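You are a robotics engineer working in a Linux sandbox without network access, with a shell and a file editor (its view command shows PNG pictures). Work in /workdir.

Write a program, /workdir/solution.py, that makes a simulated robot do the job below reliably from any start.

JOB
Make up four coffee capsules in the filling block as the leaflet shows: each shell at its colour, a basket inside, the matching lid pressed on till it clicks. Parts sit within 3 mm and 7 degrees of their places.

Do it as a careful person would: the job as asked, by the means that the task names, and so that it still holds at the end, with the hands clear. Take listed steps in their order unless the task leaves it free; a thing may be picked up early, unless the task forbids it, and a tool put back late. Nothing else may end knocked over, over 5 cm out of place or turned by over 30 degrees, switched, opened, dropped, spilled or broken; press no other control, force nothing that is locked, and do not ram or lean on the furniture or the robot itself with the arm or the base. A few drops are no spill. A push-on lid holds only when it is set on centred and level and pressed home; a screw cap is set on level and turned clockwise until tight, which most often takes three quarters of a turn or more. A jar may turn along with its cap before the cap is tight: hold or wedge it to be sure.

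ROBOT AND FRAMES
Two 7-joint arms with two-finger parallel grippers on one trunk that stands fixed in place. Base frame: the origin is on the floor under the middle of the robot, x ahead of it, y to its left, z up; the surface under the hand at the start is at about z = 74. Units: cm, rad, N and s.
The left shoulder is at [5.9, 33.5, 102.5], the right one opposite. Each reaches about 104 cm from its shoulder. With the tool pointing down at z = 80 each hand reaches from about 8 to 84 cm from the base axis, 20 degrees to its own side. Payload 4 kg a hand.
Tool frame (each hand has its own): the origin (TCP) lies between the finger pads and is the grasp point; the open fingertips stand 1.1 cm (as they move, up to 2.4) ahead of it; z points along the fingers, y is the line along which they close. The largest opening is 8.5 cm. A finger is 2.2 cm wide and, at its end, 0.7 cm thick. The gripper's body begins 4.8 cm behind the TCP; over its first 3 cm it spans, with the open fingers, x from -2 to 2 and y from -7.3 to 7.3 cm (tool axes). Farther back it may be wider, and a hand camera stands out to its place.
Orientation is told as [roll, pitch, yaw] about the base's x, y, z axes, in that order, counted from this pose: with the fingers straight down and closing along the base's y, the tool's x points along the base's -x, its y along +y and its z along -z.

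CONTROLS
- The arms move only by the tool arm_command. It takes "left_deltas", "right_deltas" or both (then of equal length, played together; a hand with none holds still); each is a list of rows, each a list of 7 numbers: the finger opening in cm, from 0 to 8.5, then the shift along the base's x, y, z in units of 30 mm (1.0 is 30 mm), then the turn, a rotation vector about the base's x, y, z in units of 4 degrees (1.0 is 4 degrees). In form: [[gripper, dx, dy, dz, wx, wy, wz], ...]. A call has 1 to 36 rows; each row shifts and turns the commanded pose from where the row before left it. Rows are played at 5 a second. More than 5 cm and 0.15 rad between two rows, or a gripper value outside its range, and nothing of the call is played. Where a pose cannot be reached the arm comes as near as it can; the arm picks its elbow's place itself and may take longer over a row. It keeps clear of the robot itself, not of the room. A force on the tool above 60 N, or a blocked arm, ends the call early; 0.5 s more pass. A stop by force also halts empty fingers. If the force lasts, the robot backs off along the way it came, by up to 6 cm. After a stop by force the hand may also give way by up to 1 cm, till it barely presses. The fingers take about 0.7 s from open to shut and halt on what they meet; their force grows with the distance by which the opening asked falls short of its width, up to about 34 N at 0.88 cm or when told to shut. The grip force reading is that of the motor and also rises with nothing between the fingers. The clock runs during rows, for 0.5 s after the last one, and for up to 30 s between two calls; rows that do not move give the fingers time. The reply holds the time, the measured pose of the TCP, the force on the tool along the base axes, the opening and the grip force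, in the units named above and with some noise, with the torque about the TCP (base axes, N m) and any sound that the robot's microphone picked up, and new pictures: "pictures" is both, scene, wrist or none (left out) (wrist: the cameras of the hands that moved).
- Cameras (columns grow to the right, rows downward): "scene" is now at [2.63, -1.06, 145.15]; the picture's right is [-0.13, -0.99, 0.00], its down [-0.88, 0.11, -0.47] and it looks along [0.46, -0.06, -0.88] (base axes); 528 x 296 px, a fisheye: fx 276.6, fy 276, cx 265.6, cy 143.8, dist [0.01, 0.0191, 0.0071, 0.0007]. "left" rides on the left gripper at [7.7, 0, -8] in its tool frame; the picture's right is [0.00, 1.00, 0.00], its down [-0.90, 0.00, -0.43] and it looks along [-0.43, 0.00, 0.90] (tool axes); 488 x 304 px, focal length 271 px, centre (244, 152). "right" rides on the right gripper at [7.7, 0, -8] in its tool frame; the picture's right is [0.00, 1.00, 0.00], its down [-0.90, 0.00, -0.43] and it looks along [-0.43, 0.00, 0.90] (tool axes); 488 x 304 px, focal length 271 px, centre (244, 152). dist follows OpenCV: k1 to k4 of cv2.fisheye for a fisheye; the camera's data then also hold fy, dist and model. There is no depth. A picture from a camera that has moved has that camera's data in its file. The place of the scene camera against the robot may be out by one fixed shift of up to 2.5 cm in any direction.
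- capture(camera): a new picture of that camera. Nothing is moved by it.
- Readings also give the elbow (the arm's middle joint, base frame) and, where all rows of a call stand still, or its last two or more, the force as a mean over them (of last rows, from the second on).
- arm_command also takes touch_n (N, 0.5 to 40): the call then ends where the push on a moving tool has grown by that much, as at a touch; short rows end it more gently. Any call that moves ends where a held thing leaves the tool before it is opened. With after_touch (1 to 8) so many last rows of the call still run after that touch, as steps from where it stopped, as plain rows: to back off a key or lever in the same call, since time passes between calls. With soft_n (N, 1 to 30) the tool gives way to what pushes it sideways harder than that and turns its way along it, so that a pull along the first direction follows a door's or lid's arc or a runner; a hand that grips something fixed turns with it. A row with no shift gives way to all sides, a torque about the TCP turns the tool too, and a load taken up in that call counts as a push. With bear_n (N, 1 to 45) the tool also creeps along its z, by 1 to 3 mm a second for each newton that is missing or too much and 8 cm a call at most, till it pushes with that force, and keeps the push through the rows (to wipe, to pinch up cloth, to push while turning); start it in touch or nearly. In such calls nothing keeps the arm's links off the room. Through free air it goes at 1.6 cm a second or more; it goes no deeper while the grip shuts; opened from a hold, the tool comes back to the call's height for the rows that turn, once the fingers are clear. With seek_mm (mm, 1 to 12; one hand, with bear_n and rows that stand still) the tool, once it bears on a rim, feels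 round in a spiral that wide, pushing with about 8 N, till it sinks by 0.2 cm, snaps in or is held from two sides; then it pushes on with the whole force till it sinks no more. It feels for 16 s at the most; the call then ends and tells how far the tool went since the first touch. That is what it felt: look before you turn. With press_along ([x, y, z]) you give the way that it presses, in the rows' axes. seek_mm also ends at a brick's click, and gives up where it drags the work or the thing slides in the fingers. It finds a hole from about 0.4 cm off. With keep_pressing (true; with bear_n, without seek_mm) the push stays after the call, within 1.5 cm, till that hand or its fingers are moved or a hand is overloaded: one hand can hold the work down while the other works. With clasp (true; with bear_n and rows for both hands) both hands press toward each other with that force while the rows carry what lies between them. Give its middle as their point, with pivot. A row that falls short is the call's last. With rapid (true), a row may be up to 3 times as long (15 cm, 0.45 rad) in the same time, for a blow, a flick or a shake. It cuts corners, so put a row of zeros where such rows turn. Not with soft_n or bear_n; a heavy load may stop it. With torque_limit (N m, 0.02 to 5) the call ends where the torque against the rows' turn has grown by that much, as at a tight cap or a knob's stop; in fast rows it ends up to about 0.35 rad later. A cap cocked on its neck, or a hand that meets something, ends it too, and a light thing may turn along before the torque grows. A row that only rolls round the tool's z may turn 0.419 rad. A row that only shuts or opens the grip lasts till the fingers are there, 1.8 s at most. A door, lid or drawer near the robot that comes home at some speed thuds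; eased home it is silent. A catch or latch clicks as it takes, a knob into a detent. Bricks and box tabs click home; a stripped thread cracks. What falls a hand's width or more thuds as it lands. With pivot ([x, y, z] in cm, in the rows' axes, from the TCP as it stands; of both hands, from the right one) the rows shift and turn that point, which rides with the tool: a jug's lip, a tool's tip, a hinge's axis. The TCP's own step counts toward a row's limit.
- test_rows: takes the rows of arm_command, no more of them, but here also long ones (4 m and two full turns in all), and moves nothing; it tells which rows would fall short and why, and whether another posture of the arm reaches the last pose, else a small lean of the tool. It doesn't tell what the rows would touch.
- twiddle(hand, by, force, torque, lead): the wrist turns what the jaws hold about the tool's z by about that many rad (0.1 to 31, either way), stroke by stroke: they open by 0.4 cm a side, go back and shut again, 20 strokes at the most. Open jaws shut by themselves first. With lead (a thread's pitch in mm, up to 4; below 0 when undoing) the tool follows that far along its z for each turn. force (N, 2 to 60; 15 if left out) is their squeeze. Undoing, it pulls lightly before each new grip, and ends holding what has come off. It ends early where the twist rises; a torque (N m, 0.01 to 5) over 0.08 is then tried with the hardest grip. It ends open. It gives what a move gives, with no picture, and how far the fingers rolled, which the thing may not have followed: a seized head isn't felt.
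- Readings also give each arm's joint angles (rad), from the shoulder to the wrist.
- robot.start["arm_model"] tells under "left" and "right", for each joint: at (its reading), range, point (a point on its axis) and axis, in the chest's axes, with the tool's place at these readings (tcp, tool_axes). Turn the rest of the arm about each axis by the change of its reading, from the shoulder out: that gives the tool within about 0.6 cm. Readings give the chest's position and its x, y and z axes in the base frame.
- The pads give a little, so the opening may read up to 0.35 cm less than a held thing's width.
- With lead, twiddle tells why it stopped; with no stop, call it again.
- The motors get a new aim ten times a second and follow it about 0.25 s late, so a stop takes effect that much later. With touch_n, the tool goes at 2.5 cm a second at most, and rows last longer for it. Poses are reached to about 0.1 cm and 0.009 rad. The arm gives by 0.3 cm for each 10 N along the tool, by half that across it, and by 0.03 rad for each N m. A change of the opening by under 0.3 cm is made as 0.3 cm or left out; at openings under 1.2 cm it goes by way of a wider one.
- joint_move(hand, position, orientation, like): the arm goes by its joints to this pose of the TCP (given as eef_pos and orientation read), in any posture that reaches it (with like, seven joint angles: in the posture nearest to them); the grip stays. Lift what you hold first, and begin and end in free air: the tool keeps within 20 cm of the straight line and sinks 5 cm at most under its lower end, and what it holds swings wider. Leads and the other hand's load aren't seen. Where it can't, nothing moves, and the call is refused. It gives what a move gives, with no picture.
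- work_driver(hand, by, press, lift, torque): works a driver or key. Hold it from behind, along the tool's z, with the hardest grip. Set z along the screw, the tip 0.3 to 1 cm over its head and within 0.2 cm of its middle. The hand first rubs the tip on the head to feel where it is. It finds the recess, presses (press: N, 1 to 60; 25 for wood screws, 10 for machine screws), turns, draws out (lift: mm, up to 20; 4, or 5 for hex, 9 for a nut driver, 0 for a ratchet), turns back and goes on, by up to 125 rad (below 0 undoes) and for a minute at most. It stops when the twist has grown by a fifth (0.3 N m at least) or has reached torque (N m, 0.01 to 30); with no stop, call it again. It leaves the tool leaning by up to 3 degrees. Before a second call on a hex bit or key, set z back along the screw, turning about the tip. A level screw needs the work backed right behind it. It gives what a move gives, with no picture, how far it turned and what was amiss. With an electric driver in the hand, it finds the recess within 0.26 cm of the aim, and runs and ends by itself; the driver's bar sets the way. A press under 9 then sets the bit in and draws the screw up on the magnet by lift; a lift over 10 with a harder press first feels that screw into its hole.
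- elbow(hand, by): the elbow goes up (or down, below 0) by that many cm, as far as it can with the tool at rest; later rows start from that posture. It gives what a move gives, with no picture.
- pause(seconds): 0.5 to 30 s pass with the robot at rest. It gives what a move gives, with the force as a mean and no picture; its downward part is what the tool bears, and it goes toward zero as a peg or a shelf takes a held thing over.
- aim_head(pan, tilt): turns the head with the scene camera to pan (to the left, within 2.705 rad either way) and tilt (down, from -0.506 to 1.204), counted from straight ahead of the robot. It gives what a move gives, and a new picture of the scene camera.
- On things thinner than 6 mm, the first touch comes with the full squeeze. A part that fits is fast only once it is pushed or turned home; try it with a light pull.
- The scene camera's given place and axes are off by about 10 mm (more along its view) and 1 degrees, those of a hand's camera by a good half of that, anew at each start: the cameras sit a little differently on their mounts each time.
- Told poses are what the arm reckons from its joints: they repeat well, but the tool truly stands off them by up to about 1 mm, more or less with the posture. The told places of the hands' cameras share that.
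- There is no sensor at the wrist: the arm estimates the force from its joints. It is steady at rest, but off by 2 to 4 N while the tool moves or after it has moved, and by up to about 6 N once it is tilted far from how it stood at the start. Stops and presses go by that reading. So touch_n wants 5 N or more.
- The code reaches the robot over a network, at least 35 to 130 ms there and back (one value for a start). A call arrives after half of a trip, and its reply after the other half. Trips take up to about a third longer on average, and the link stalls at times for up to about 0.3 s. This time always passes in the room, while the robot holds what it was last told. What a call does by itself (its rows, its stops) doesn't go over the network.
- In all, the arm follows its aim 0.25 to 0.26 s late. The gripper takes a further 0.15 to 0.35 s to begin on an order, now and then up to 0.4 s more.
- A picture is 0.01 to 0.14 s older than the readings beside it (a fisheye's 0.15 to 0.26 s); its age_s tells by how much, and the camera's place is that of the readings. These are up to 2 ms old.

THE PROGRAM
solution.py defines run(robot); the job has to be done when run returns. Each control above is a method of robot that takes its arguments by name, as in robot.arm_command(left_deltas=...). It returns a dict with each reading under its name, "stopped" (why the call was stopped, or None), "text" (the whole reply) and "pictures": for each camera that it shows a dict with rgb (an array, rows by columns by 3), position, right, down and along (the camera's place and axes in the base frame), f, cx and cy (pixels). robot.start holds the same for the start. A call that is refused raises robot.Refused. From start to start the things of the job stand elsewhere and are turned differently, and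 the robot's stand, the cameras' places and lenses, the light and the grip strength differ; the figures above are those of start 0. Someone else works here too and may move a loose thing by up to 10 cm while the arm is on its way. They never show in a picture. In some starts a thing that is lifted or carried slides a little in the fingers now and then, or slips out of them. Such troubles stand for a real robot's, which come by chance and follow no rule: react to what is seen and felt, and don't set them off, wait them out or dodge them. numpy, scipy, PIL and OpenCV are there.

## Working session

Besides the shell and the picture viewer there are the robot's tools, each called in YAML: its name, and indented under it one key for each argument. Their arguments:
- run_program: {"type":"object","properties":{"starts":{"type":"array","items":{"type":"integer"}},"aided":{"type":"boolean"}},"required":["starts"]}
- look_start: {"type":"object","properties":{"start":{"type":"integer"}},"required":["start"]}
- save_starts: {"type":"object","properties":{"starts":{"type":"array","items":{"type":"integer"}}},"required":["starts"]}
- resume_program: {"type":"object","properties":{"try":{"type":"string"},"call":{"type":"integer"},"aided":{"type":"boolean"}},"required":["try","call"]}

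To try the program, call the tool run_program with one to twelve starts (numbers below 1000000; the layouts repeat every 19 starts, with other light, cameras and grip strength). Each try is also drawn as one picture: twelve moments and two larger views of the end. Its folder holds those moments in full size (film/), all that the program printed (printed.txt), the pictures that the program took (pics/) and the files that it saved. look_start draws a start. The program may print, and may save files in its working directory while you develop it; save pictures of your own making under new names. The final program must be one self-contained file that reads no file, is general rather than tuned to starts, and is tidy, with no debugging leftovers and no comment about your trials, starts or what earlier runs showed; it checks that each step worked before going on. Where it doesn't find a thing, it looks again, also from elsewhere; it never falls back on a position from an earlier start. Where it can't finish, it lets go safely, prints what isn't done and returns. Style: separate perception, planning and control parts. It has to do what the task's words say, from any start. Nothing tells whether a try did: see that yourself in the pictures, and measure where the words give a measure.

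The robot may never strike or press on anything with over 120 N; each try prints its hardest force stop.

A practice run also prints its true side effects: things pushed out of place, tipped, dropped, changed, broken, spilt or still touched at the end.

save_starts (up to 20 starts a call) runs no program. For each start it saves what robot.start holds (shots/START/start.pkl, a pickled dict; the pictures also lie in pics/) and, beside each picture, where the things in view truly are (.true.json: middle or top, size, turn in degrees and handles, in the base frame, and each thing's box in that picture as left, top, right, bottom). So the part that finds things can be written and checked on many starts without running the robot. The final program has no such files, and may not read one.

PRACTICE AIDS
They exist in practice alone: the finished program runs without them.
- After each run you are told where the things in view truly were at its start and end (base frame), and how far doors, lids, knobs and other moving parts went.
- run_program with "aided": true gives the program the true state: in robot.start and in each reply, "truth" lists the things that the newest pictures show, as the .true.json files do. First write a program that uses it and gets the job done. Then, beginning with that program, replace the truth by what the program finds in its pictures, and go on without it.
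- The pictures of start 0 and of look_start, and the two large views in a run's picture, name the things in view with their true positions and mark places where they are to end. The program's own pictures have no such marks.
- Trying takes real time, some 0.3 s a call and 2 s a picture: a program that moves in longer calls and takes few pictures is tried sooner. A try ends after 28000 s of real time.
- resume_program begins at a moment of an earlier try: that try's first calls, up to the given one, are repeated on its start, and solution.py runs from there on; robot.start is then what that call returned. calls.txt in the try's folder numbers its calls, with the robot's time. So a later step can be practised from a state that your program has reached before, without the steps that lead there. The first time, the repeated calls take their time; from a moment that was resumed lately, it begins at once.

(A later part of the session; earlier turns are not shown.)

```bash
cd /workdir; ls; ls runs; wc -l src/parts/*.py; cat tools/mk.sh; cat tools/hook1.py
```

```text
pics
runs
shots
solution.py
src
start0
tools
view
002_start1
003_start0
004_start0
004_start11
004_start5
005_start0
006_start1
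006_start2
006_start3
006_start6
008_start2
009_start10
009_start11
009_start15
009_start4
009_start5
009_start7
009_start8
009_start9
010_start15
010_start8
011_start0
012_start1
013_start1
014_start19
014_start22
014_start27
014_start30
014_start34
014_start35
014_start47
014_start6
015_start1
016_start6
017_start0
017_start22
017_start27
017_start30
017_start34
017_start47
018_start0
018_start22
019_start0
019_start22
  218 src/parts/0_model.py
  383 src/parts/1_perception.py
  232 src/parts/2_planning.py
  150 src/parts/3_control.py
  313 src/parts/4_job.py
   58 src/parts/9_dev.py
 1354 total
#!/bin/bash
cd /workdir; cat src/parts/[0-8]_*.py > src/main.py
if [ "$1" = dev ]; then cat src/main.py src/parts/9_dev.py > solution.py; fi
if [ "$1" = final ]; then cp src/main.py solution.py; fi
def HOOK(job):
    prep=job.prepare
    def lay(part,side,rng,flip=False):
        spot=free_spot(side,part.middle,job.scene)
        job.pick(part,Plan(side,best_grasp(side,.55,part,job.scene)[1],None))
        job.put_down(spot,yaw_at(side,spot,1.5),.55-part.kind.fallen_tilts[0]+.03)
        job.travel(side,lookout_over(side,spot));q=[p for p in job.look(part)[1] if p.is_like(part) and not p.upright];print('laid',part.kind.name,len(q))
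        if not q: return
        q=q[0]
        if flip:
            y=job.hand.yaw;y=nearest_angle(q.heading,yaw_at(side,spot,1.5),np.pi);top_forward=np.cos(y-q.heading)>0
            a,b=(.6,-.97) if top_forward else (-.97,.6)
            job.pick(q,Plan(side,grasp_pose(q,y,a),None));job.put_down(spot,job.hand.yaw,b)
        else:
            job.pick(q,Plan(side,best_grasp(side,0,q,job.scene)[1],None));job.put_down(part.middle,yaw_at(side,part.middle,rng.uniform(.4,3.4)),0.)
        job.travel(side,lookout_over(side,job.scene.parts[-1].middle));job.scene.parts.pop();job.strayed=None;job.hand.look()
        print('truth',[(t['centre'],t['tilt']) for t in job.hand.reply['truth'] if t['name'].endswith(part.kind.name) and t['tilt']>20])
    def prepare():
        prep();rng=np.random.RandomState(int(job.block.middle[0]*1000))
        for kind,side in((SHELL,'left'),(BASKET,'left'),(LID,'right')):
            P=[p for p in job.scene.parts if p.kind is kind and np.isfinite(best_grasp(side,.55,p,job.scene)[0])]
            p=min(P,key=lambda p:best_grasp(side,.55,p,job.scene)[0])
            try: lay(p,side,rng,kind is LID)
            except Setback as e: print('lay failed',e);job.let_go()
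    job.prepare=prepare
```

```bash
cd /workdir; cat src/parts/0_model.py src/parts/2_planning.py
```

```text
"""Make up four coffee capsules in the filling block: shells, then baskets, then lids.

Lengths are in cm, angles in rad, forces in N and places in the robot's base frame.
The file has five parts: the things, perception, planning, control and the job itself.
"""
import contextlib
import itertools
from dataclasses import dataclass, field, replace

import cv2
import numpy as np
from scipy.optimize import least_squares
from scipy.spatial.transform import Rotation

# ======================================================================================
# The things
# ======================================================================================

UP = np.array([0.0, 0.0, 1.0])
TABLE_Z = 74.0
COLOURS = ("red", "yellow", "green", "blue")


@dataclass(frozen=True)
class Kind:
    """One of the three round parts of a capsule."""

    name: str
    outline: tuple          # (radius, height) corners, from the foot up
    mark: float             # radius of the dark disc that shows in its top
    seat: float             # height of its foot over the table once it is in place
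    mouth: float            # height over the table at which it meets what takes it
    grasp_depth: float      # how far below its top the fingertips reach when it stands
    waist: float            # how far from its foot the fingers take it when it lies
    pinch: float            # by how much less than its width the fingers are asked to open
    fallen_tilts: tuple     # of its axis, in the ways that it comes to rest when it falls over

    @property
    def radius(self):
        return max(radius for radius, _ in self.outline)

    @property
    def height(self):
        return self.outline[-1][1]


SHELL = Kind("shell", ((1.78, 0.0), (2.1, 2.87), (2.54, 2.87), (2.54, 3.05), (2.2, 3.05), (2.2, 3.6)),
             mark=2.0, seat=1.6, mouth=3.4, grasp_depth=1.6, waist=2.9, pinch=0.48, fallen_tilts=(1.31,))
BASKET = Kind("basket", ((1.52, 0.0), (1.93, 3.45), (1.93, 4.32)),
              mark=1.76, seat=1.9, mouth=5.2, grasp_depth=0.9, waist=3.1, pinch=0.46, fallen_tilts=(1.46,))
LID = Kind("lid", ((2.55, 0.0), (2.5, 1.9), (2.4, 2.0)),
           mark=0.6, seat=4.65, mouth=6.2, grasp_depth=1.5, waist=1.0, pinch=1.3, fallen_tilts=(1.59, np.pi))
KINDS = (SHELL, BASKET, LID)    # in the leaflet's order


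@dataclass(frozen=True, eq=False)
class Part:
    """A part, by the middle of its foot and its axis. A basket has the colour of its coffee."""

    kind: Kind
    colour: str
    foot: np.ndarray
    axis: np.ndarray = field(default_factory=UP.copy)
    sunk: bool = False  # it sits in a pocket, so that only its upper end shows
    score: float = 0.0  # how well it fitted the picture, from 0 to 1

    @property
    def top(self):
        return self.foot + self.kind.height * self.axis

    @property
    def middle(self):
        return (self.foot + self.top) / 2

    @property
    def tilt(self):
        return np.arccos(np.clip(self.axis[2], -1, 1))

    @property
    def upright(self):
        return self.tilt < 0.5

    @property
    def lying(self):
        return abs(self.tilt - np.pi / 2) < 1.0

    @property
    def heading(self):
        """The level direction in which the top of a lying part points."""
        return np.arctan2(self.axis[1], self.axis[0])

    @property
    def frame(self):
        return Rotation.from_euler("yz", [self.tilt, self.heading]).as_matrix()

    @property
    def z_range(self):
        """The heights of its lowest and its highest point."""
        radii, heights = np.array(self.kind.outline).T
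        centres, spreads = self.foot[2] + heights * self.axis[2], radii * np.sin(self.tilt)
        return min(centres - spreads), max(centres + spreads)

    def endwise(self, closing):
        """Whether fingers that close along this line take it by its ends."""
        return abs(self.axis @ closing) > 0.7

    def width(self, closing):
        return self.kind.height + 0.5 if self.endwise(closing) else 2 * self.kind.radius

    def shifted(self, by):
        return replace(self, foot=self.foot + by)

    def centred_on(self, place):
        return self.shifted((place - self.middle) * [1, 1, 0])

    def turned(self, rotation_vector):
        axis = Rotation.from_rotvec(rotation_vector).apply(self.axis)
        return replace(self, foot=self.middle - self.kind.height / 2 * axis, axis=axis)

    def resting_on(self, z):
        return self.shifted((z - self.z_range[0]) * UP)

    def is_like(self, other):
        return self.kind is other.kind and self.colour == other.colour


@dataclass(frozen=True, eq=False)
class Block:
    """The filling block: a row of four coloured dots, each beside a pocket."""

    middle: np.ndarray  # of the row of dots, on the top face
    heading: float      # of that row, such that the pockets lie to its left
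    colours: tuple      # of the dots, along the heading
    doubt: float = 3.0  # by how much its place may be off

    HEIGHT, LENGTH, WIDTH = 3.4, 31.0, 9.0
    PITCH, DOT_RADIUS, POCKET_RADIUS = 7.5, 0.65, 2.15
    DOT_TO_POCKET, DOT_TO_CENTRE = 3.55, 3.25

    @property
    def along(self):
        return direction(self.heading)

    @property
    def across(self):
        return np.cross(UP, self.along)

    @property
    def centre(self):
        return self.middle + self.DOT_TO_CENTRE * self.across

    def dot(self, colour):
        return self.middle + (self.colours.index(colour) - 1.5) * self.PITCH * self.along

    def pocket(self, colour):
        return self.dot(colour) + self.DOT_TO_POCKET * self.across

    def seated(self, kind, colour):
        """The part of this kind as it belongs in the pocket of this colour."""
        foot = self.pocket(colour) + (kind.seat - self.HEIGHT) * UP
        return Part(kind, "brown" if kind is BASKET else colour, foot, sunk=True)

    def outside(self, points):
        """How far points lie outside the block as seen from above; below 0 is inside."""
        offset = points - self.centre
        return np.maximum(abs(offset @ self.along) - self.LENGTH / 2, abs(offset @ self.across) - self.WIDTH / 2)


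@dataclass
class Scene:
    """What is known of the table: the block, the parts as last seen, and where a hand has met trouble."""

    block: Block
    parts: list = field(default_factory=list)
    shunned: list = field(default_factory=list)

    def others(self, part):
        return [other for other in self.parts if span(other.middle, part.middle) > 2.5]

    def forget(self, part):
        self.parts = self.others(part)

    def note(self, seen):
        for part in seen:
            self.parts = [other for other in self.others(part) if part.kind is BASKET or not other.is_like(part)]
        self.parts += seen

    def candidates(self, goal):
        """The known parts that could serve for a goal: upright ones first, then the nearest."""
        homes = [self.block.seated(goal.kind, colour) for colour in COLOURS]
        taken = [home.foot for home in homes if home.is_like(goal) and span(home.foot, goal.foot) > 1]
        free = [part for part in self.parts
                if part.is_like(goal) and not (part.sunk and any(span(part.foot, home) < 1.5 for home in taken))]
        return sorted(free, key=lambda part: (0, span(part.foot, goal.foot)) if part.upright else (1, -part.score))


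def span(a, b):
    """The level distance between two places."""
    return np.hypot(a[..., 0] - b[..., 0], a[..., 1] - b[..., 1])


def direction(angle):
    return np.stack([np.cos(angle), np.sin(angle), np.zeros_like(angle)], axis=-1)


def circle(centre, radius):
    return centre + radius * direction(np.linspace(0, 2 * np.pi, 48, endpoint=False))


def fingertip(opening):
    """How far the fingertips stand ahead of the TCP."""
    return np.interp(opening, [0.0, 3.85, 5.0, 6.5, 8.5], [2.35, 2.21, 2.04, 1.72, 1.05])


def tool_axes(orientation):
    return Rotation.from_euler("xyz", orientation).as_matrix() @ np.diag([-1.0, 1.0, -1.0])


# ======================================================================================
# Planning
# ======================================================================================

OUTWARD = {"left": 1, "right": -1}
SHOULDERS = {side: np.array([5.9, 33.5 * sign, 102.5]) for side, sign in OUTWARD.items()}
WRIST_TO_TCP = 30.95
ARM_REACH = (27.0, 72.0)            # from the shoulder to the wrist
TURNS = np.arange(0.3, 3.5, 0.1)    # of the hand, outward from the arm's bearing
SIDEWAYS = (1.0, 2.1)               # the turns at which the hand can lean far both ways
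LEANS = (0.0, 0.1, 0.2, 0.3, -0.1, -0.2)
FAR_LEANS = (0.6, -0.97)            # as far as the camera and the gripper's body stay off the table
CARRY_HEIGHT = 7.5                  # of a carried part's foot over the table
LOOK_HEIGHT = 12.0                  # of the TCP over the table, for close looks and for travel


@dataclass(frozen=True, eq=False)
class Pose:
    """A place of the TCP, with the hand turned by yaw and its fingers tipped forward by lean."""

    position: np.ndarray
    yaw: float
    lean: float = 0.0

    @property
    def axes(self):
        return Rotation.from_euler("yz", [-self.lean, self.yaw]).as_matrix() @ np.diag([-1.0, 1.0, -1.0])

    def shifted(self, by):
        return replace(self, position=self.position + by)

    def at_height(self, z):
        return self.shifted((z - self.position[2]) * UP)


@dataclass(frozen=True, eq=False)
class Plan:
    """Which hand moves a part, and its poses where it takes the part and where it lets go."""

    side: str
    pick: Pose
    place: Pose


def bearing(side, point):
    return np.arctan2(point[1] - SHOULDERS[side][1], point[0] - SHOULDERS[side][0])


def yaw_at(side, point, turn):
    return bearing(side, point) + OUTWARD[side] * turn


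def turn_at(side, point, yaw):
    return OUTWARD[side] * (yaw - bearing(side, point))


def nearest_angle(angle, near, period=2 * np.pi):
    return angle + period * np.round((near - angle) / period)


def stretch(side, pose):
    return np.linalg.norm(pose.position - WRIST_TO_TCP * pose.axes[:, 2] - SHOULDERS[side])


def in_reach(side, pose):
    return ARM_REACH[0] < stretch(side, pose) < ARM_REACH[1]


def easy_pose(side, place, height, turn=0.3, lean=0.0):
    """A pose at this height over the table and at this place, or as near to it as the arm reaches."""
    outward = direction(bearing(side, place))
    pose = Pose(np.append(place[:2], TABLE_Z + height), yaw_at(side, place, turn), lean)
    nearby = (pose.shifted(by * outward) for by in sorted(range(-50, 30, 2), key=abs))
    return next((each for each in nearby if in_reach(side, each)), pose)


def parking_pose(side):
    return easy_pose(side, [36.0, 48.0 * OUTWARD[side]], 26)


def lookouts(side):
    """High poses that between them show this hand's side of the table, starting at its middle."""
    places = [(40, 4), (38, 24), (56, 24), (56, 42), (28, 40), (24, 12), (56, 4)]
    return [easy_pose(side, [x, y * OUTWARD[side]], 36) for x, y in places]


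def lookout_over(side, place):
    """A pose that shows the table for a good hand's width round this place."""
    return easy_pose(side, place - 4 * direction(bearing(side, place)), 26)


def calibration_poses(side, block):
    """Poses over the block, turned and raised so that they tell the camera's mount from the block's place."""
    views = [(0, 22, 0.5, 0.0), (-7, 10, 0.4, 0.0), (7, 12, 0.4, 0.3), (0, 18, 1.4, 0.0),
             (0, 22, 2.3, 0.0), (0, 20, 3.2, 0.0), (4, 11, 3.2, 0.0)]
    return [easy_pose(side, block.middle + along * block.along, *rest) for along, *rest in views]


def approach_opening(part, pose):
    return part.width(pose.axes[:, 1]) + 1.4


def grasp_pose(part, yaw, lean):
    kind, pose = part.kind, Pose(part.middle, yaw, lean)
    _, closing, forward = pose.axes.T
    if not part.lying:
        tips = (kind.height / 2 - kind.grasp_depth + 0.8 * abs(np.sin(lean))) * UP
    else:
        tips = (kind.waist - kind.height / 2) * np.cross(closing, np.cross(part.axis, closing)) + 0.8 * forward
    return pose.shifted(tips - fingertip(part.width(closing)) * forward)


def pressing_pose(lid, yaw, lean):
    """The pose in which the lowest edge of the shut fingertips meets the middle of a lid."""
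    tips = Pose(lid.top, yaw, lean)
    return tips.shifted(-tips.axes @ [1.1 * np.sign(lean), 0.0, fingertip(0.0)])


def hand_points(opening):
    """Points on the fingers, the gripper's body, its camera and the wrist, in the tool frame."""
    half, tip = opening / 2, fingertip(opening)
    section = [(half, tip), (half + 0.8, tip), (half + 1.2, tip - 2.0), (half + 2.4, tip - 3.7), (7.3, -4.8), (0.0, -4.8)]
    gripper = [(x, sign * y, z) for y, z in section for x in (-1.1, 0.0, 1.1) for sign in (-1, 1)]
    camera = list(itertools.product((5.0, 7.5, 10.0), (-2.5, 0.0, 2.5), (-6.0,)))
    wrist = list(itertools.product((-4.0, 4.0), (-3.0, 0.0, 3.0), (-9.0, -13.0)))
    return np.array(gripper + camera + wrist)


def clearance(pose, part, scene):
    """The least gap between the open hand at a part and whatever else stands there or may stand there."""
    block, points = scene.block, pose.position + hand_points(approach_opening(part, pose)) @ pose.axes.T
    capsules = [block.seated(LID, colour) for colour in COLOURS]
    gaps = [np.maximum(span(points, other.middle) - other.kind.radius - 0.6 * other.lying, points[:, 2] - other.z_range[1])
            for other in scene.parts + capsules if span(other.middle, part.middle) > 2.5]
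    if block.outside(part.middle) > 0:
        gaps.append(np.maximum(block.outside(points), points[:, 2] - block.middle[2]))
    leaflet_foot = max(part.middle[0], block.centre[0] + 12) + part.kind.radius + 2
    gaps.append(leaflet_foot + 0.3 * (points[:, 2] - TABLE_Z) - points[:, 0])
    return np.min(gaps)


def grasp_cost(side, pose, part, scene):
    """How awkward it is for a hand to be at a part in this pose; infinite where the arm falls short."""
    if not (in_reach(side, pose) and in_reach(side, pose.at_height(TABLE_Z + LOOK_HEIGHT))):
        return np.inf
    crowding = max(0.0, 0.8 - clearance(pose, part, scene))
    troubles = sum(hand == side and span(other.position, pose.position) < 4 and abs(other.yaw - pose.yaw) < 0.35
                   for hand, other in scene.shunned)
    strain = 0.5 * abs(turn_at(side, part.middle, pose.yaw) - 0.5) + 0.03 * stretch(side, pose)
    return 8 * crowding + 4 * part.endwise(pose.axes[:, 1]) + 2 * troubles + strain


def best_grasp(side, lean, part, scene):
    """Cost and pose of the best way for this hand to hold a part where it is."""
    yaws = yaw_at(side, part.middle, TURNS)
    if part.lying:
        square = nearest_angle(part.heading, yaws, np.pi / 2)
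        yaws = square[abs(square - yaws) <= 0.05]
    poses = [grasp_pose(part, yaw, lean) for yaw in yaws]
    return min(((grasp_cost(side, pose, part, scene), pose) for pose in poses), key=lambda option: option[0])


def refined_grasp(plan, part, scene):
    """The planned grasp, suited to the part and its neighbours as they are seen from close by."""
    if part.upright:
        cost, pose = best_grasp(plan.side, plan.pick.lean, part, scene)
        if np.isfinite(cost):
            return pose
    yaw = nearest_angle(part.heading, plan.pick.yaw, np.pi / 2) if part.lying else plan.pick.yaw
    return grasp_pose(part, yaw, plan.pick.lean)


def cheapest(options):
    return min((option for option in options if np.isfinite(option[0])), key=lambda option: option[0], default=(0, None))[1]


def plan_transfer(part, goal, scene):
    """The best plan to take a part to a goal with one lean, so that it does not tilt; None if there is none."""
    options = []
    for side, lean in itertools.product(OUTWARD, LEANS):
        (pick_cost, pick), (place_cost, place) = (best_grasp(side, lean, end, scene) for end in (part, goal))
        options.append((pick_cost + place_cost + 6 * abs(lean), Plan(side, pick, place)))
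    return cheapest(options)


def plan_righting(part, scene):
    """A plan to swing a fallen part a quarter turn toward upright on the spot; None if it lies badly for that."""
    swing, options = min(part.tilt, np.pi / 2), []
    for side, (first, last) in itertools.product(OUTWARD, itertools.permutations(FAR_LEANS)):
        yaw = yaw_at(side, part.middle, np.mean(SIDEWAYS))
        if part.lying:
            yaw = nearest_angle(part.heading + np.pi * (first > last), yaw)
        pick = grasp_pose(part, yaw, first * swing / abs(first - last))
        place = replace(pick, lean=last * swing / abs(first - last))
        if SIDEWAYS[0] < turn_at(side, part.middle, yaw) < SIDEWAYS[1] and clearance(pick, part, scene) > 0.5:
            cost = sum(grasp_cost(side, pose, part, scene) for pose in (pick, place))
            options.append((cost if clearance(place, part, scene) > 0.5 else np.inf, Plan(side, pick, place)))
    return cheapest(options)


def route(start, end, block):
    """Places on the way that lead a carried part round the block and into it from a long side."""
    if block.outside(start) < 0 or block.outside(end) > 0:
        return []
    lane = block.WIDTH / 2 + 3.5
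    sideways = (start - block.centre) @ block.across
    edge = block.centre + np.copysign(lane, sideways) * block.across
    abreast = [edge + ((place - edge) @ block.along) * block.along for place in (start, end)]
    return abreast if abs(sideways) < lane - 2 and span(*abreast) > 4 else abreast[1:]


def free_spot(side, near, scene):
    """A place on the bare table before the block, with room for this hand to lean both ways there."""
    def room(point):
        return min([span(point, other.middle) - other.kind.radius for other in scene.parts] + [scene.block.outside(point)])

    def worth(spot):
        reach = 11 * direction(yaw_at(side, spot, np.mean(SIDEWAYS)))
        return min(room(spot) - 3, room(spot + reach), room(spot - reach), 7.0) - 0.04 * span(spot, near)

    grid = itertools.product(range(33, 50, 2), range(0, 33, 2))
    return max((np.array([x, y * OUTWARD[side], TABLE_Z]) for x, y in grid), key=worth)


def resting_yaw(side, spot, part, yaw):
    """The yaw at which to put down a part that is held at this yaw: such that one that lies can be righted there."""
    if not part.lying:
        return yaw_at(side, spot, 0.5)
    wanted = yaw + yaw_at(side, spot, np.mean(SIDEWAYS)) - part.heading
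    return nearest_angle(wanted, yaw_at(side, spot, np.mean(TURNS)), np.pi)
```

```bash
cd /workdir; cat src/parts/3_control.py src/parts/4_job.py
```

```text
# ======================================================================================
# Control
# ======================================================================================

ROW_SHIFT, ROW_TURN = 3.0, np.radians(4)
FREE_STEP, CARRY_STEP, FINE_STEP, TURN_STEP = 3.0, 1.3, 0.3, 0.12   # for each row
MOST_ROWS = 24      # so that one call turns a hand by less than half a turn
TOUCH_FORCE = 6.0
ENDWISE_PINCH = 1.5
EASY_JOINTS = [-0.5, 0.5, -1.1, 1.5, 0.5, 1.4, 2.45]


class Setback(Exception):
    """A step did not work as meant; it may well work when begun afresh."""


class Blocked(Setback):
    """A hand did not get where it was to go."""


class Hand:
    """One arm with its gripper and camera, and the part that it holds."""

    def __init__(self, robot, side):
        self.robot, self.side = robot, side
        self.mount = np.zeros(6)    # how the camera's shift and turn differ from what the robot tells
        self.opening = 8.5          # as asked of the fingers
        self.yaw = 0.0              # as last read, counted on beyond half a turn
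        self.load = None            # the held part, in the tool frame
        self.clicked = False        # a click was heard while this hand worked
        self.read(robot.start)

    # ---- readings

    @property
    def gap(self):
        return self.reply[f"{self.side}_finger_gap"]

    @property
    def position(self):
        return np.array(self.reply[f"{self.side}_eef_pos"])

    @property
    def axes(self):
        return tool_axes(self.reply[f"{self.side}_orientation"])

    @property
    def pose(self):
        return Pose(self.position, self.yaw, np.arcsin(-self.axes[2, 0]))

    def read(self, reply):
        self.reply = reply
        self.yaw = nearest_angle(np.arctan2(-self.axes[0, 1], self.axes[1, 1]), self.yaw)
        sounds = [line for line in reply["text"].splitlines() if line.startswith("heard")]
        self.clicked |= any("snap" in sound or "click" in sound for sound in sounds)

    def call(self, control, **arguments):
        try:
            self.read(control(**arguments))
        except self.robot.Refused as refusal:
            raise Blocked(f"the robot refused: {refusal}") from refusal

    def look(self):
        self.play(np.zeros((1, 6)), pictures="wrist")
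        return View(self.reply, self.side, self.mount)

    # ---- moves

    def play(self, rows, **options):
        """Play rows of shifts and turns, until something stops them."""
        for batch in np.array_split(rows, np.ceil(len(rows) / MOST_ROWS)):
            deltas = [[float(value) for value in (self.opening, *row)] for row in batch]
            self.call(self.robot.arm_command, **{f"{self.side}_deltas": deltas}, **options)
            if self.reply["stopped"]:
                return

    def move(self, pose, step, **options):
        """Go straight from where the hand is to a pose, until something stops it."""
        start, end = (np.r_[each.position, each.yaw, each.lean] for each in (self.pose, pose))
        count = max(np.linalg.norm((end - start)[:3]) / step, np.linalg.norm((end - start)[3:]) / TURN_STEP, 1)
        poses = [Pose(values[:3], *values[3:]) for values in np.linspace(start, end, int(np.ceil(count)) + 1)]
        frames = Rotation.from_matrix([self.axes] + [each.axes for each in poses[1:]])
        shifts = np.diff([each.position for each in poses], axis=0)
        self.play(np.c_[shifts / ROW_SHIFT, (frames[1:] * frames[:-1].inv()).as_rotvec() / ROW_TURN], **options)

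    def go(self, pose):
        """Go to a pose through free air, and make sure of being there with the load, if any."""
        for _ in range(3):
            self.move(pose, CARRY_STEP if self.load else FREE_STEP)
            self.check_load()
            turn = Rotation.from_matrix(pose.axes @ self.axes.T).magnitude()
            if np.linalg.norm(self.position - pose.position) < 0.4 and turn < 0.025:
                return
            if self.reply["stopped"] and "left the tool" not in self.reply["stopped"]:
                break
        raise Blocked(f"the {self.side} hand did not get to {np.round(pose.position)}")

    def lower(self, pose):
        """Go gently to a pose until something is touched; gives the height that is left."""
        self.move(pose, FINE_STEP, touch_n=TOUCH_FORCE)
        return self.position[2] - pose.position[2]

    def rise(self, z):
        if self.position[2] < z - 0.5:
            self.go(self.pose.at_height(z))

    def press_down(self, force):
        self.play(np.zeros((8, 6)), bear_n=force, press_along=[0, 0, -1])

    def unfold(self):
        """Bring the arm from whatever posture it has into one with room in all joints."""
        position = [44.0, 28.0 * OUTWARD[self.side], TABLE_Z + 34]
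        with contextlib.suppress(Blocked):
            self.call(self.robot.joint_move, hand=self.side, position=position, orientation=[0, 0, 0], like=EASY_JOINTS)

    # ---- the fingers and their load

    def set_opening(self, opening):
        self.opening = opening
        self.play(np.zeros((3, 6)))

    def grip(self, part):
        closing = self.axes[:, 1]
        self.set_opening(part.width(closing) - (ENDWISE_PINCH if part.endwise(closing) else part.kind.pinch))
        self.note_load(part.shifted(((self.position - part.middle) @ closing) * closing))
        self.check_load()

    def release(self):
        width, self.load = self.held.width(self.axes[:, 1]), None
        self.set_opening(width + 1.0)

    def note_load(self, part):
        self.load = Part(part.kind, part.colour, (part.foot - self.position) @ self.axes, part.axis @ self.axes)

    def check_load(self):
        if self.load and self.gap < self.opening + 0.15:
            name, self.load = self.load.kind.name, None
            raise Setback(f"the {name} is not between the fingers")

    @property
    def held(self):
        """The held part where it is now."""
        return replace(self.load, foot=self.position + self.axes @ self.load.foot, axis=self.axes @ self.load.axis)

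    def pose_holding(self, middle, yaw, lean=None):
        """The pose that has the held part's middle at this place; with no lean given, the part is upright."""
        pose = Pose(middle, yaw, np.arctan2(-self.load.axis[0], -self.load.axis[2]) if lean is None else lean)
        return pose.shifted(-pose.axes @ self.load.middle)


# ======================================================================================
# The job
# ======================================================================================

ROUNDS, TRIES = 2, 10
PRESS_FORCES = (30.0, 40.0)
TRAVEL_Z = TABLE_Z + LOOK_HEIGHT


class GiveUp(Exception):
    """Trying the same again will not help."""


class Job:
    """Runs the steps of the leaflet with one hand at a time, while the other one waits aside."""

    def __init__(self, robot):
        self.hands = {side: Hand(robot, side) for side in OUTWARD}
        self.hand = self.hands["left"]
        self.scene = Scene(block=None)
        self.strayed = None     # a part that was being handled, about where it was last
        self.done = set()       # of (kind, colour)

    @property
    def block(self):
        return self.scene.block

    def run(self):
        self.prepare()
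        for _, kind, colour in itertools.product(range(ROUNDS), KINDS, self.block.colours):
            earlier = {(other, colour) for other in KINDS[:KINDS.index(kind)]}
            if (kind, colour) not in self.done and earlier <= self.done:
                self.complete(kind, colour)

    def finish(self):
        self.let_go()
        with contextlib.suppress(Setback):
            self.park()
        missing = [f"{kind.name} of the {colour} capsule" for kind in KINDS for colour in COLOURS
                   if (kind, colour) not in self.done]
        print("not done: " + ", ".join(missing) if missing else "all four capsules are made up")

    # ---- getting about and looking round

    def travel(self, side, pose, opening=8.5):
        """Take an empty hand over everything on the table to a pose."""
        if side != self.hand.side:
            self.park()
            self.hand = self.hands[side]
        self.hand.rise(TRAVEL_Z)
        self.hand.opening = opening
        self.hand.go(pose)

    def park(self):
        self.travel(self.hand.side, parking_pose(self.hand.side))

    def look(self, sought=None):
        """Take a picture and note the parts in it, with any fallen ones like the sought one; gives both."""
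        view = self.hand.look()
        seen = find_parts(view, self.scene, sought)
        self.scene.note(seen)
        return view, seen

    def all_lookouts(self):
        sides = sorted(OUTWARD, key=lambda side: side != self.hand.side)
        return [(side, pose) for side in sides for pose in lookouts(side)]

    def prepare(self):
        """Find the block, learn how each hand's camera sits, and look over the table."""
        for hand in self.hands.values():
            hand.unfold()
        self.hands["right"].go(parking_pose("right"))
        self.locate_block()
        for side in OUTWARD:
            self.calibrate_camera(side)
            for pose in lookouts(side)[1:3]:
                self.travel(side, pose)
                self.look()

    def locate_block(self):
        for side, pose in 2 * self.all_lookouts():
            self.travel(side, pose)
            block = find_block(self.hand.look(), self.block and self.block.colours)
            if block:
                self.scene.block = block
                return
        raise GiveUp("the filling block was not found")

    def calibrate_camera(self, side):
        for _ in range(4):
            sightings = []
            for pose in calibration_poses(side, self.block):
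                with contextlib.suppress(Blocked):
                    self.travel(side, pose)
                view = self.hand.look()
                sightings.append((view.picture, sight_dots(view, self.block)))
            if sum(len(dots) >= 2 for _, dots in sightings) >= 4:
                mount, block, misfit = calibrate(sightings, self.block)
                if misfit < 0.6:
                    self.hand.mount, self.scene.block = mount, block
                    return
            self.locate_block()
        raise GiveUp(f"the {side} camera did not see the block's dots well enough")

    def choose_part(self, goal, views):
        """A part for this goal and a plan to pick it up. Goes on through the views while none is known."""
        if self.strayed:
            strayed, self.strayed = self.strayed, None
            self.travel(self.hand.side, lookout_over(self.hand.side, strayed.middle))
            self.look(strayed)
        while True:
            for part in self.scene.candidates(goal):
                plan = plan_transfer(part, goal if part.upright else part, self.scene)
                if plan:
                    return part, plan
            if not views:
                raise GiveUp("it was not found within reach")
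            self.travel(*views.pop(0))
            self.look(goal)

    # ---- one step of the leaflet

    def complete(self, kind, colour):
        """Bring one part into its place, beginning afresh after each setback."""
        views = 2 * self.all_lookouts()
        for hand in self.hands.values():
            hand.clicked = False
        for _ in range(TRIES):
            try:
                self.attempt(kind, colour, views)
                self.done.add((kind, colour))
                return
            except (Setback, GiveUp) as trouble:
                print(f"{kind.name} of the {colour} capsule: {trouble}")
                if isinstance(trouble, Blocked):
                    self.scene.shunned.append((self.hand.side, self.hand.pose))
                self.let_go()
                if isinstance(trouble, GiveUp):
                    return

    def attempt(self, kind, colour, views):
        goal = self.block.seated(kind, colour)
        part, plan = self.choose_part(goal, views)
        if not part.upright:
            self.stand_up(part, plan)
            raise Setback("it had fallen over")
        view = self.look_at_pocket(plan)
        if not in_place(view, goal):
            if span(part.foot, goal.foot) < 2 * kind.radius:
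                self.pick(part, plan)
                raise Setback("it sat askew")
            goal = self.exact_goal(view, kind, colour)
            self.pick(part, plan)
            self.put(goal, plan.place.yaw)
            view = self.look_at_pocket(plan)
        if kind is LID:
            self.press(self.confirm(view, goal), plan.place)
            view = self.look_at_pocket(plan)
        self.confirm(view, goal)

    def look_at_pocket(self, plan):
        self.travel(plan.side, plan.place.at_height(TRAVEL_Z), 2 * LID.radius + 1.4)
        return self.look()[0]

    def confirm(self, view, goal):
        part = in_place(view, goal)
        self.strayed = None if part else goal
        if not part:
            raise Setback("it is not seen in its place")
        return part

    def exact_goal(self, view, kind, colour):
        """The part's place, centred on what is to take it as the picture shows that."""
        goal, earlier = self.block.seated(kind, colour), KINDS[KINDS.index(kind) - 1]
        taker = None if kind is SHELL else in_place(view, self.block.seated(earlier, colour))
        if taker:
            return goal.centred_on(taker.middle)
        offset = block_offset(view, self.block)
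        if offset is None:
            self.locate_block()
            self.calibrate_camera(self.hand.side)
            raise Setback("the block was not where it was seen")
        if kind is SHELL:
            return goal.shifted(offset)
        self.done.discard((earlier, colour))
        raise GiveUp(f"the {earlier.name} is no longer in its place")

    # ---- handling a part

    def pick(self, part, plan):
        """Close in on a part under the camera's eye and grip it."""
        self.travel(plan.side, plan.pick.at_height(TRAVEL_Z), approach_opening(part, plan.pick))
        hand, self.strayed = self.hand, part
        seen = [other for other in self.look()[1] if other.is_like(part) and other.axis @ part.axis > 0.9
                and span(other.middle, part.middle) < 1.5]
        self.scene.forget(part)
        if not seen:
            raise Setback("it is no longer where it was seen")
        part = seen[0]
        grasp = refined_grasp(plan, part, self.scene)
        hand.opening = approach_opening(part, grasp)
        hand.go(grasp.at_height(TRAVEL_Z))
        hand.go(grasp.shifted((part.kind.grasp_depth + 0.8 + 2.0 * part.lying) * UP))
        part = self.still_there(part)
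        if hand.lower(grasp_pose(part, grasp.yaw, grasp.lean)) > 0.3:
            raise Blocked("the fingers met something on the way down")
        hand.grip(self.still_there(part))

    def still_there(self, part):
        seen = measure_part(self.hand.look(), part)
        if seen.score < FAIR_FIT or span(seen.middle, part.middle) > 0.4:
            raise Setback("it has moved")
        return seen

    def carry(self, end, yaw):
        """Lift the held part and take it to the air above a place."""
        hand, side, lean = self.hand, self.hand.side, self.hand.pose.lean
        part = hand.held
        places = [part.middle] + route(part.middle, end, self.block) + [end]
        turns = np.linspace(turn_at(side, part.middle, hand.yaw), turn_at(side, end, yaw), len(places))
        z = part.middle[2] + max(TABLE_Z + CARRY_HEIGHT - part.z_range[0], 0.0)
        try:
            for index, (place, turn) in enumerate(zip(places, turns)):
                pose = hand.pose_holding(np.append(place[:2], z), yaw_at(side, place, turn), lean)
                if index in (0, len(places) - 1) or in_reach(side, pose):
                    hand.go(pose)
        finally:
            self.strayed = part.centred_on(hand.position)

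    def put(self, goal, yaw):
        """Carry the held part to its place in the block, set it in and let go."""
        hand, kind = self.hand, goal.kind
        self.carry(goal.middle, yaw)
        hover = goal.middle + (kind.mouth - kind.seat + 0.6) * UP
        for _ in range(3):
            self.line_up(hover, yaw)
            if hand.lower(hand.pose_holding(goal.middle, yaw)) < 0.35:
                hand.release()
                return
            hand.go(hand.pose_holding(hover, yaw))
        raise Blocked("it does not go in")

    def line_up(self, middle, yaw):
        """Bring the held part upright to a place, looking each time at how it sits, as it may have slid."""
        hand = self.hand
        for _ in range(5):
            view = hand.look()
            hand.check_load()
            seen = measure_held(view, hand.held, hand.axes[:, 1])
            if seen.score < FAIR_FIT:
                raise Setback("it does not sit straight in the fingers")
            hand.note_load(seen)
            if span(seen.middle, middle) < 0.07 and abs(seen.middle[2] - middle[2]) < 0.3 and seen.tilt < 0.03:
                return
            hand.go(hand.pose_holding(middle, yaw))

    def press(self, lid, pose):
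        """Press a lid that lies on its capsule till it has clicked; one that will not is taken off again."""
        hand, touch = self.hand, pressing_pose(lid, pose.yaw, pose.lean)
        hand.set_opening(0.0)
        hand.go(touch.shifted(1.0 * UP))
        hand.move(touch.shifted(-0.1 * UP), FINE_STEP)
        for force in PRESS_FORCES:
            hand.press_down(force)
            if any(each.clicked for each in self.hands.values()):
                return
        self.pick(lid, Plan(hand.side, pose, pose))
        raise Setback("it did not click")

    def stand_up(self, part, plan):
        """Swing a fallen part toward upright; where it lies badly for that, move it to a better spot first."""
        righting = plan_righting(part, self.scene)
        self.pick(part, righting or plan)
        if righting:
            self.put_down(part.middle, self.hand.yaw, righting.place.lean)
        else:
            self.set_aside()

    def set_aside(self):
        hand = self.hand
        spot = free_spot(hand.side, hand.position, self.scene)
        self.put_down(spot, resting_yaw(hand.side, spot, hand.held, hand.yaw), None if hand.held.upright else hand.pose.lean)

    def put_down(self, spot, yaw, lean):
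        """Carry the held part to a spot, turn the hand to this lean and set the part on the table."""
        hand = self.hand
        self.carry(spot, yaw)
        hand.go(hand.pose_holding(hand.held.middle, yaw, lean))
        resting = hand.held.resting_on(TABLE_Z)
        hand.lower(hand.pose.shifted(resting.foot - hand.held.foot - 0.2 * UP))
        hand.release()
        self.scene.note([resting])

    def let_go(self):
        """Put down whatever is held: on a free spot, or failing that straight below."""
        hand = self.hand
        for _ in range(2):
            with contextlib.suppress(Setback):
                if hand.load:
                    self.set_aside()
        if hand.load:
            hand.lower(hand.pose.shifted((TABLE_Z - hand.held.z_range[0]) * UP))
            hand.release()


def run(robot):
    job = Job(robot)
    try:
        job.run()
    except (Setback, GiveUp) as trouble:
        print(f"stopped: {trouble}")
    finally:
        job.finish()
```

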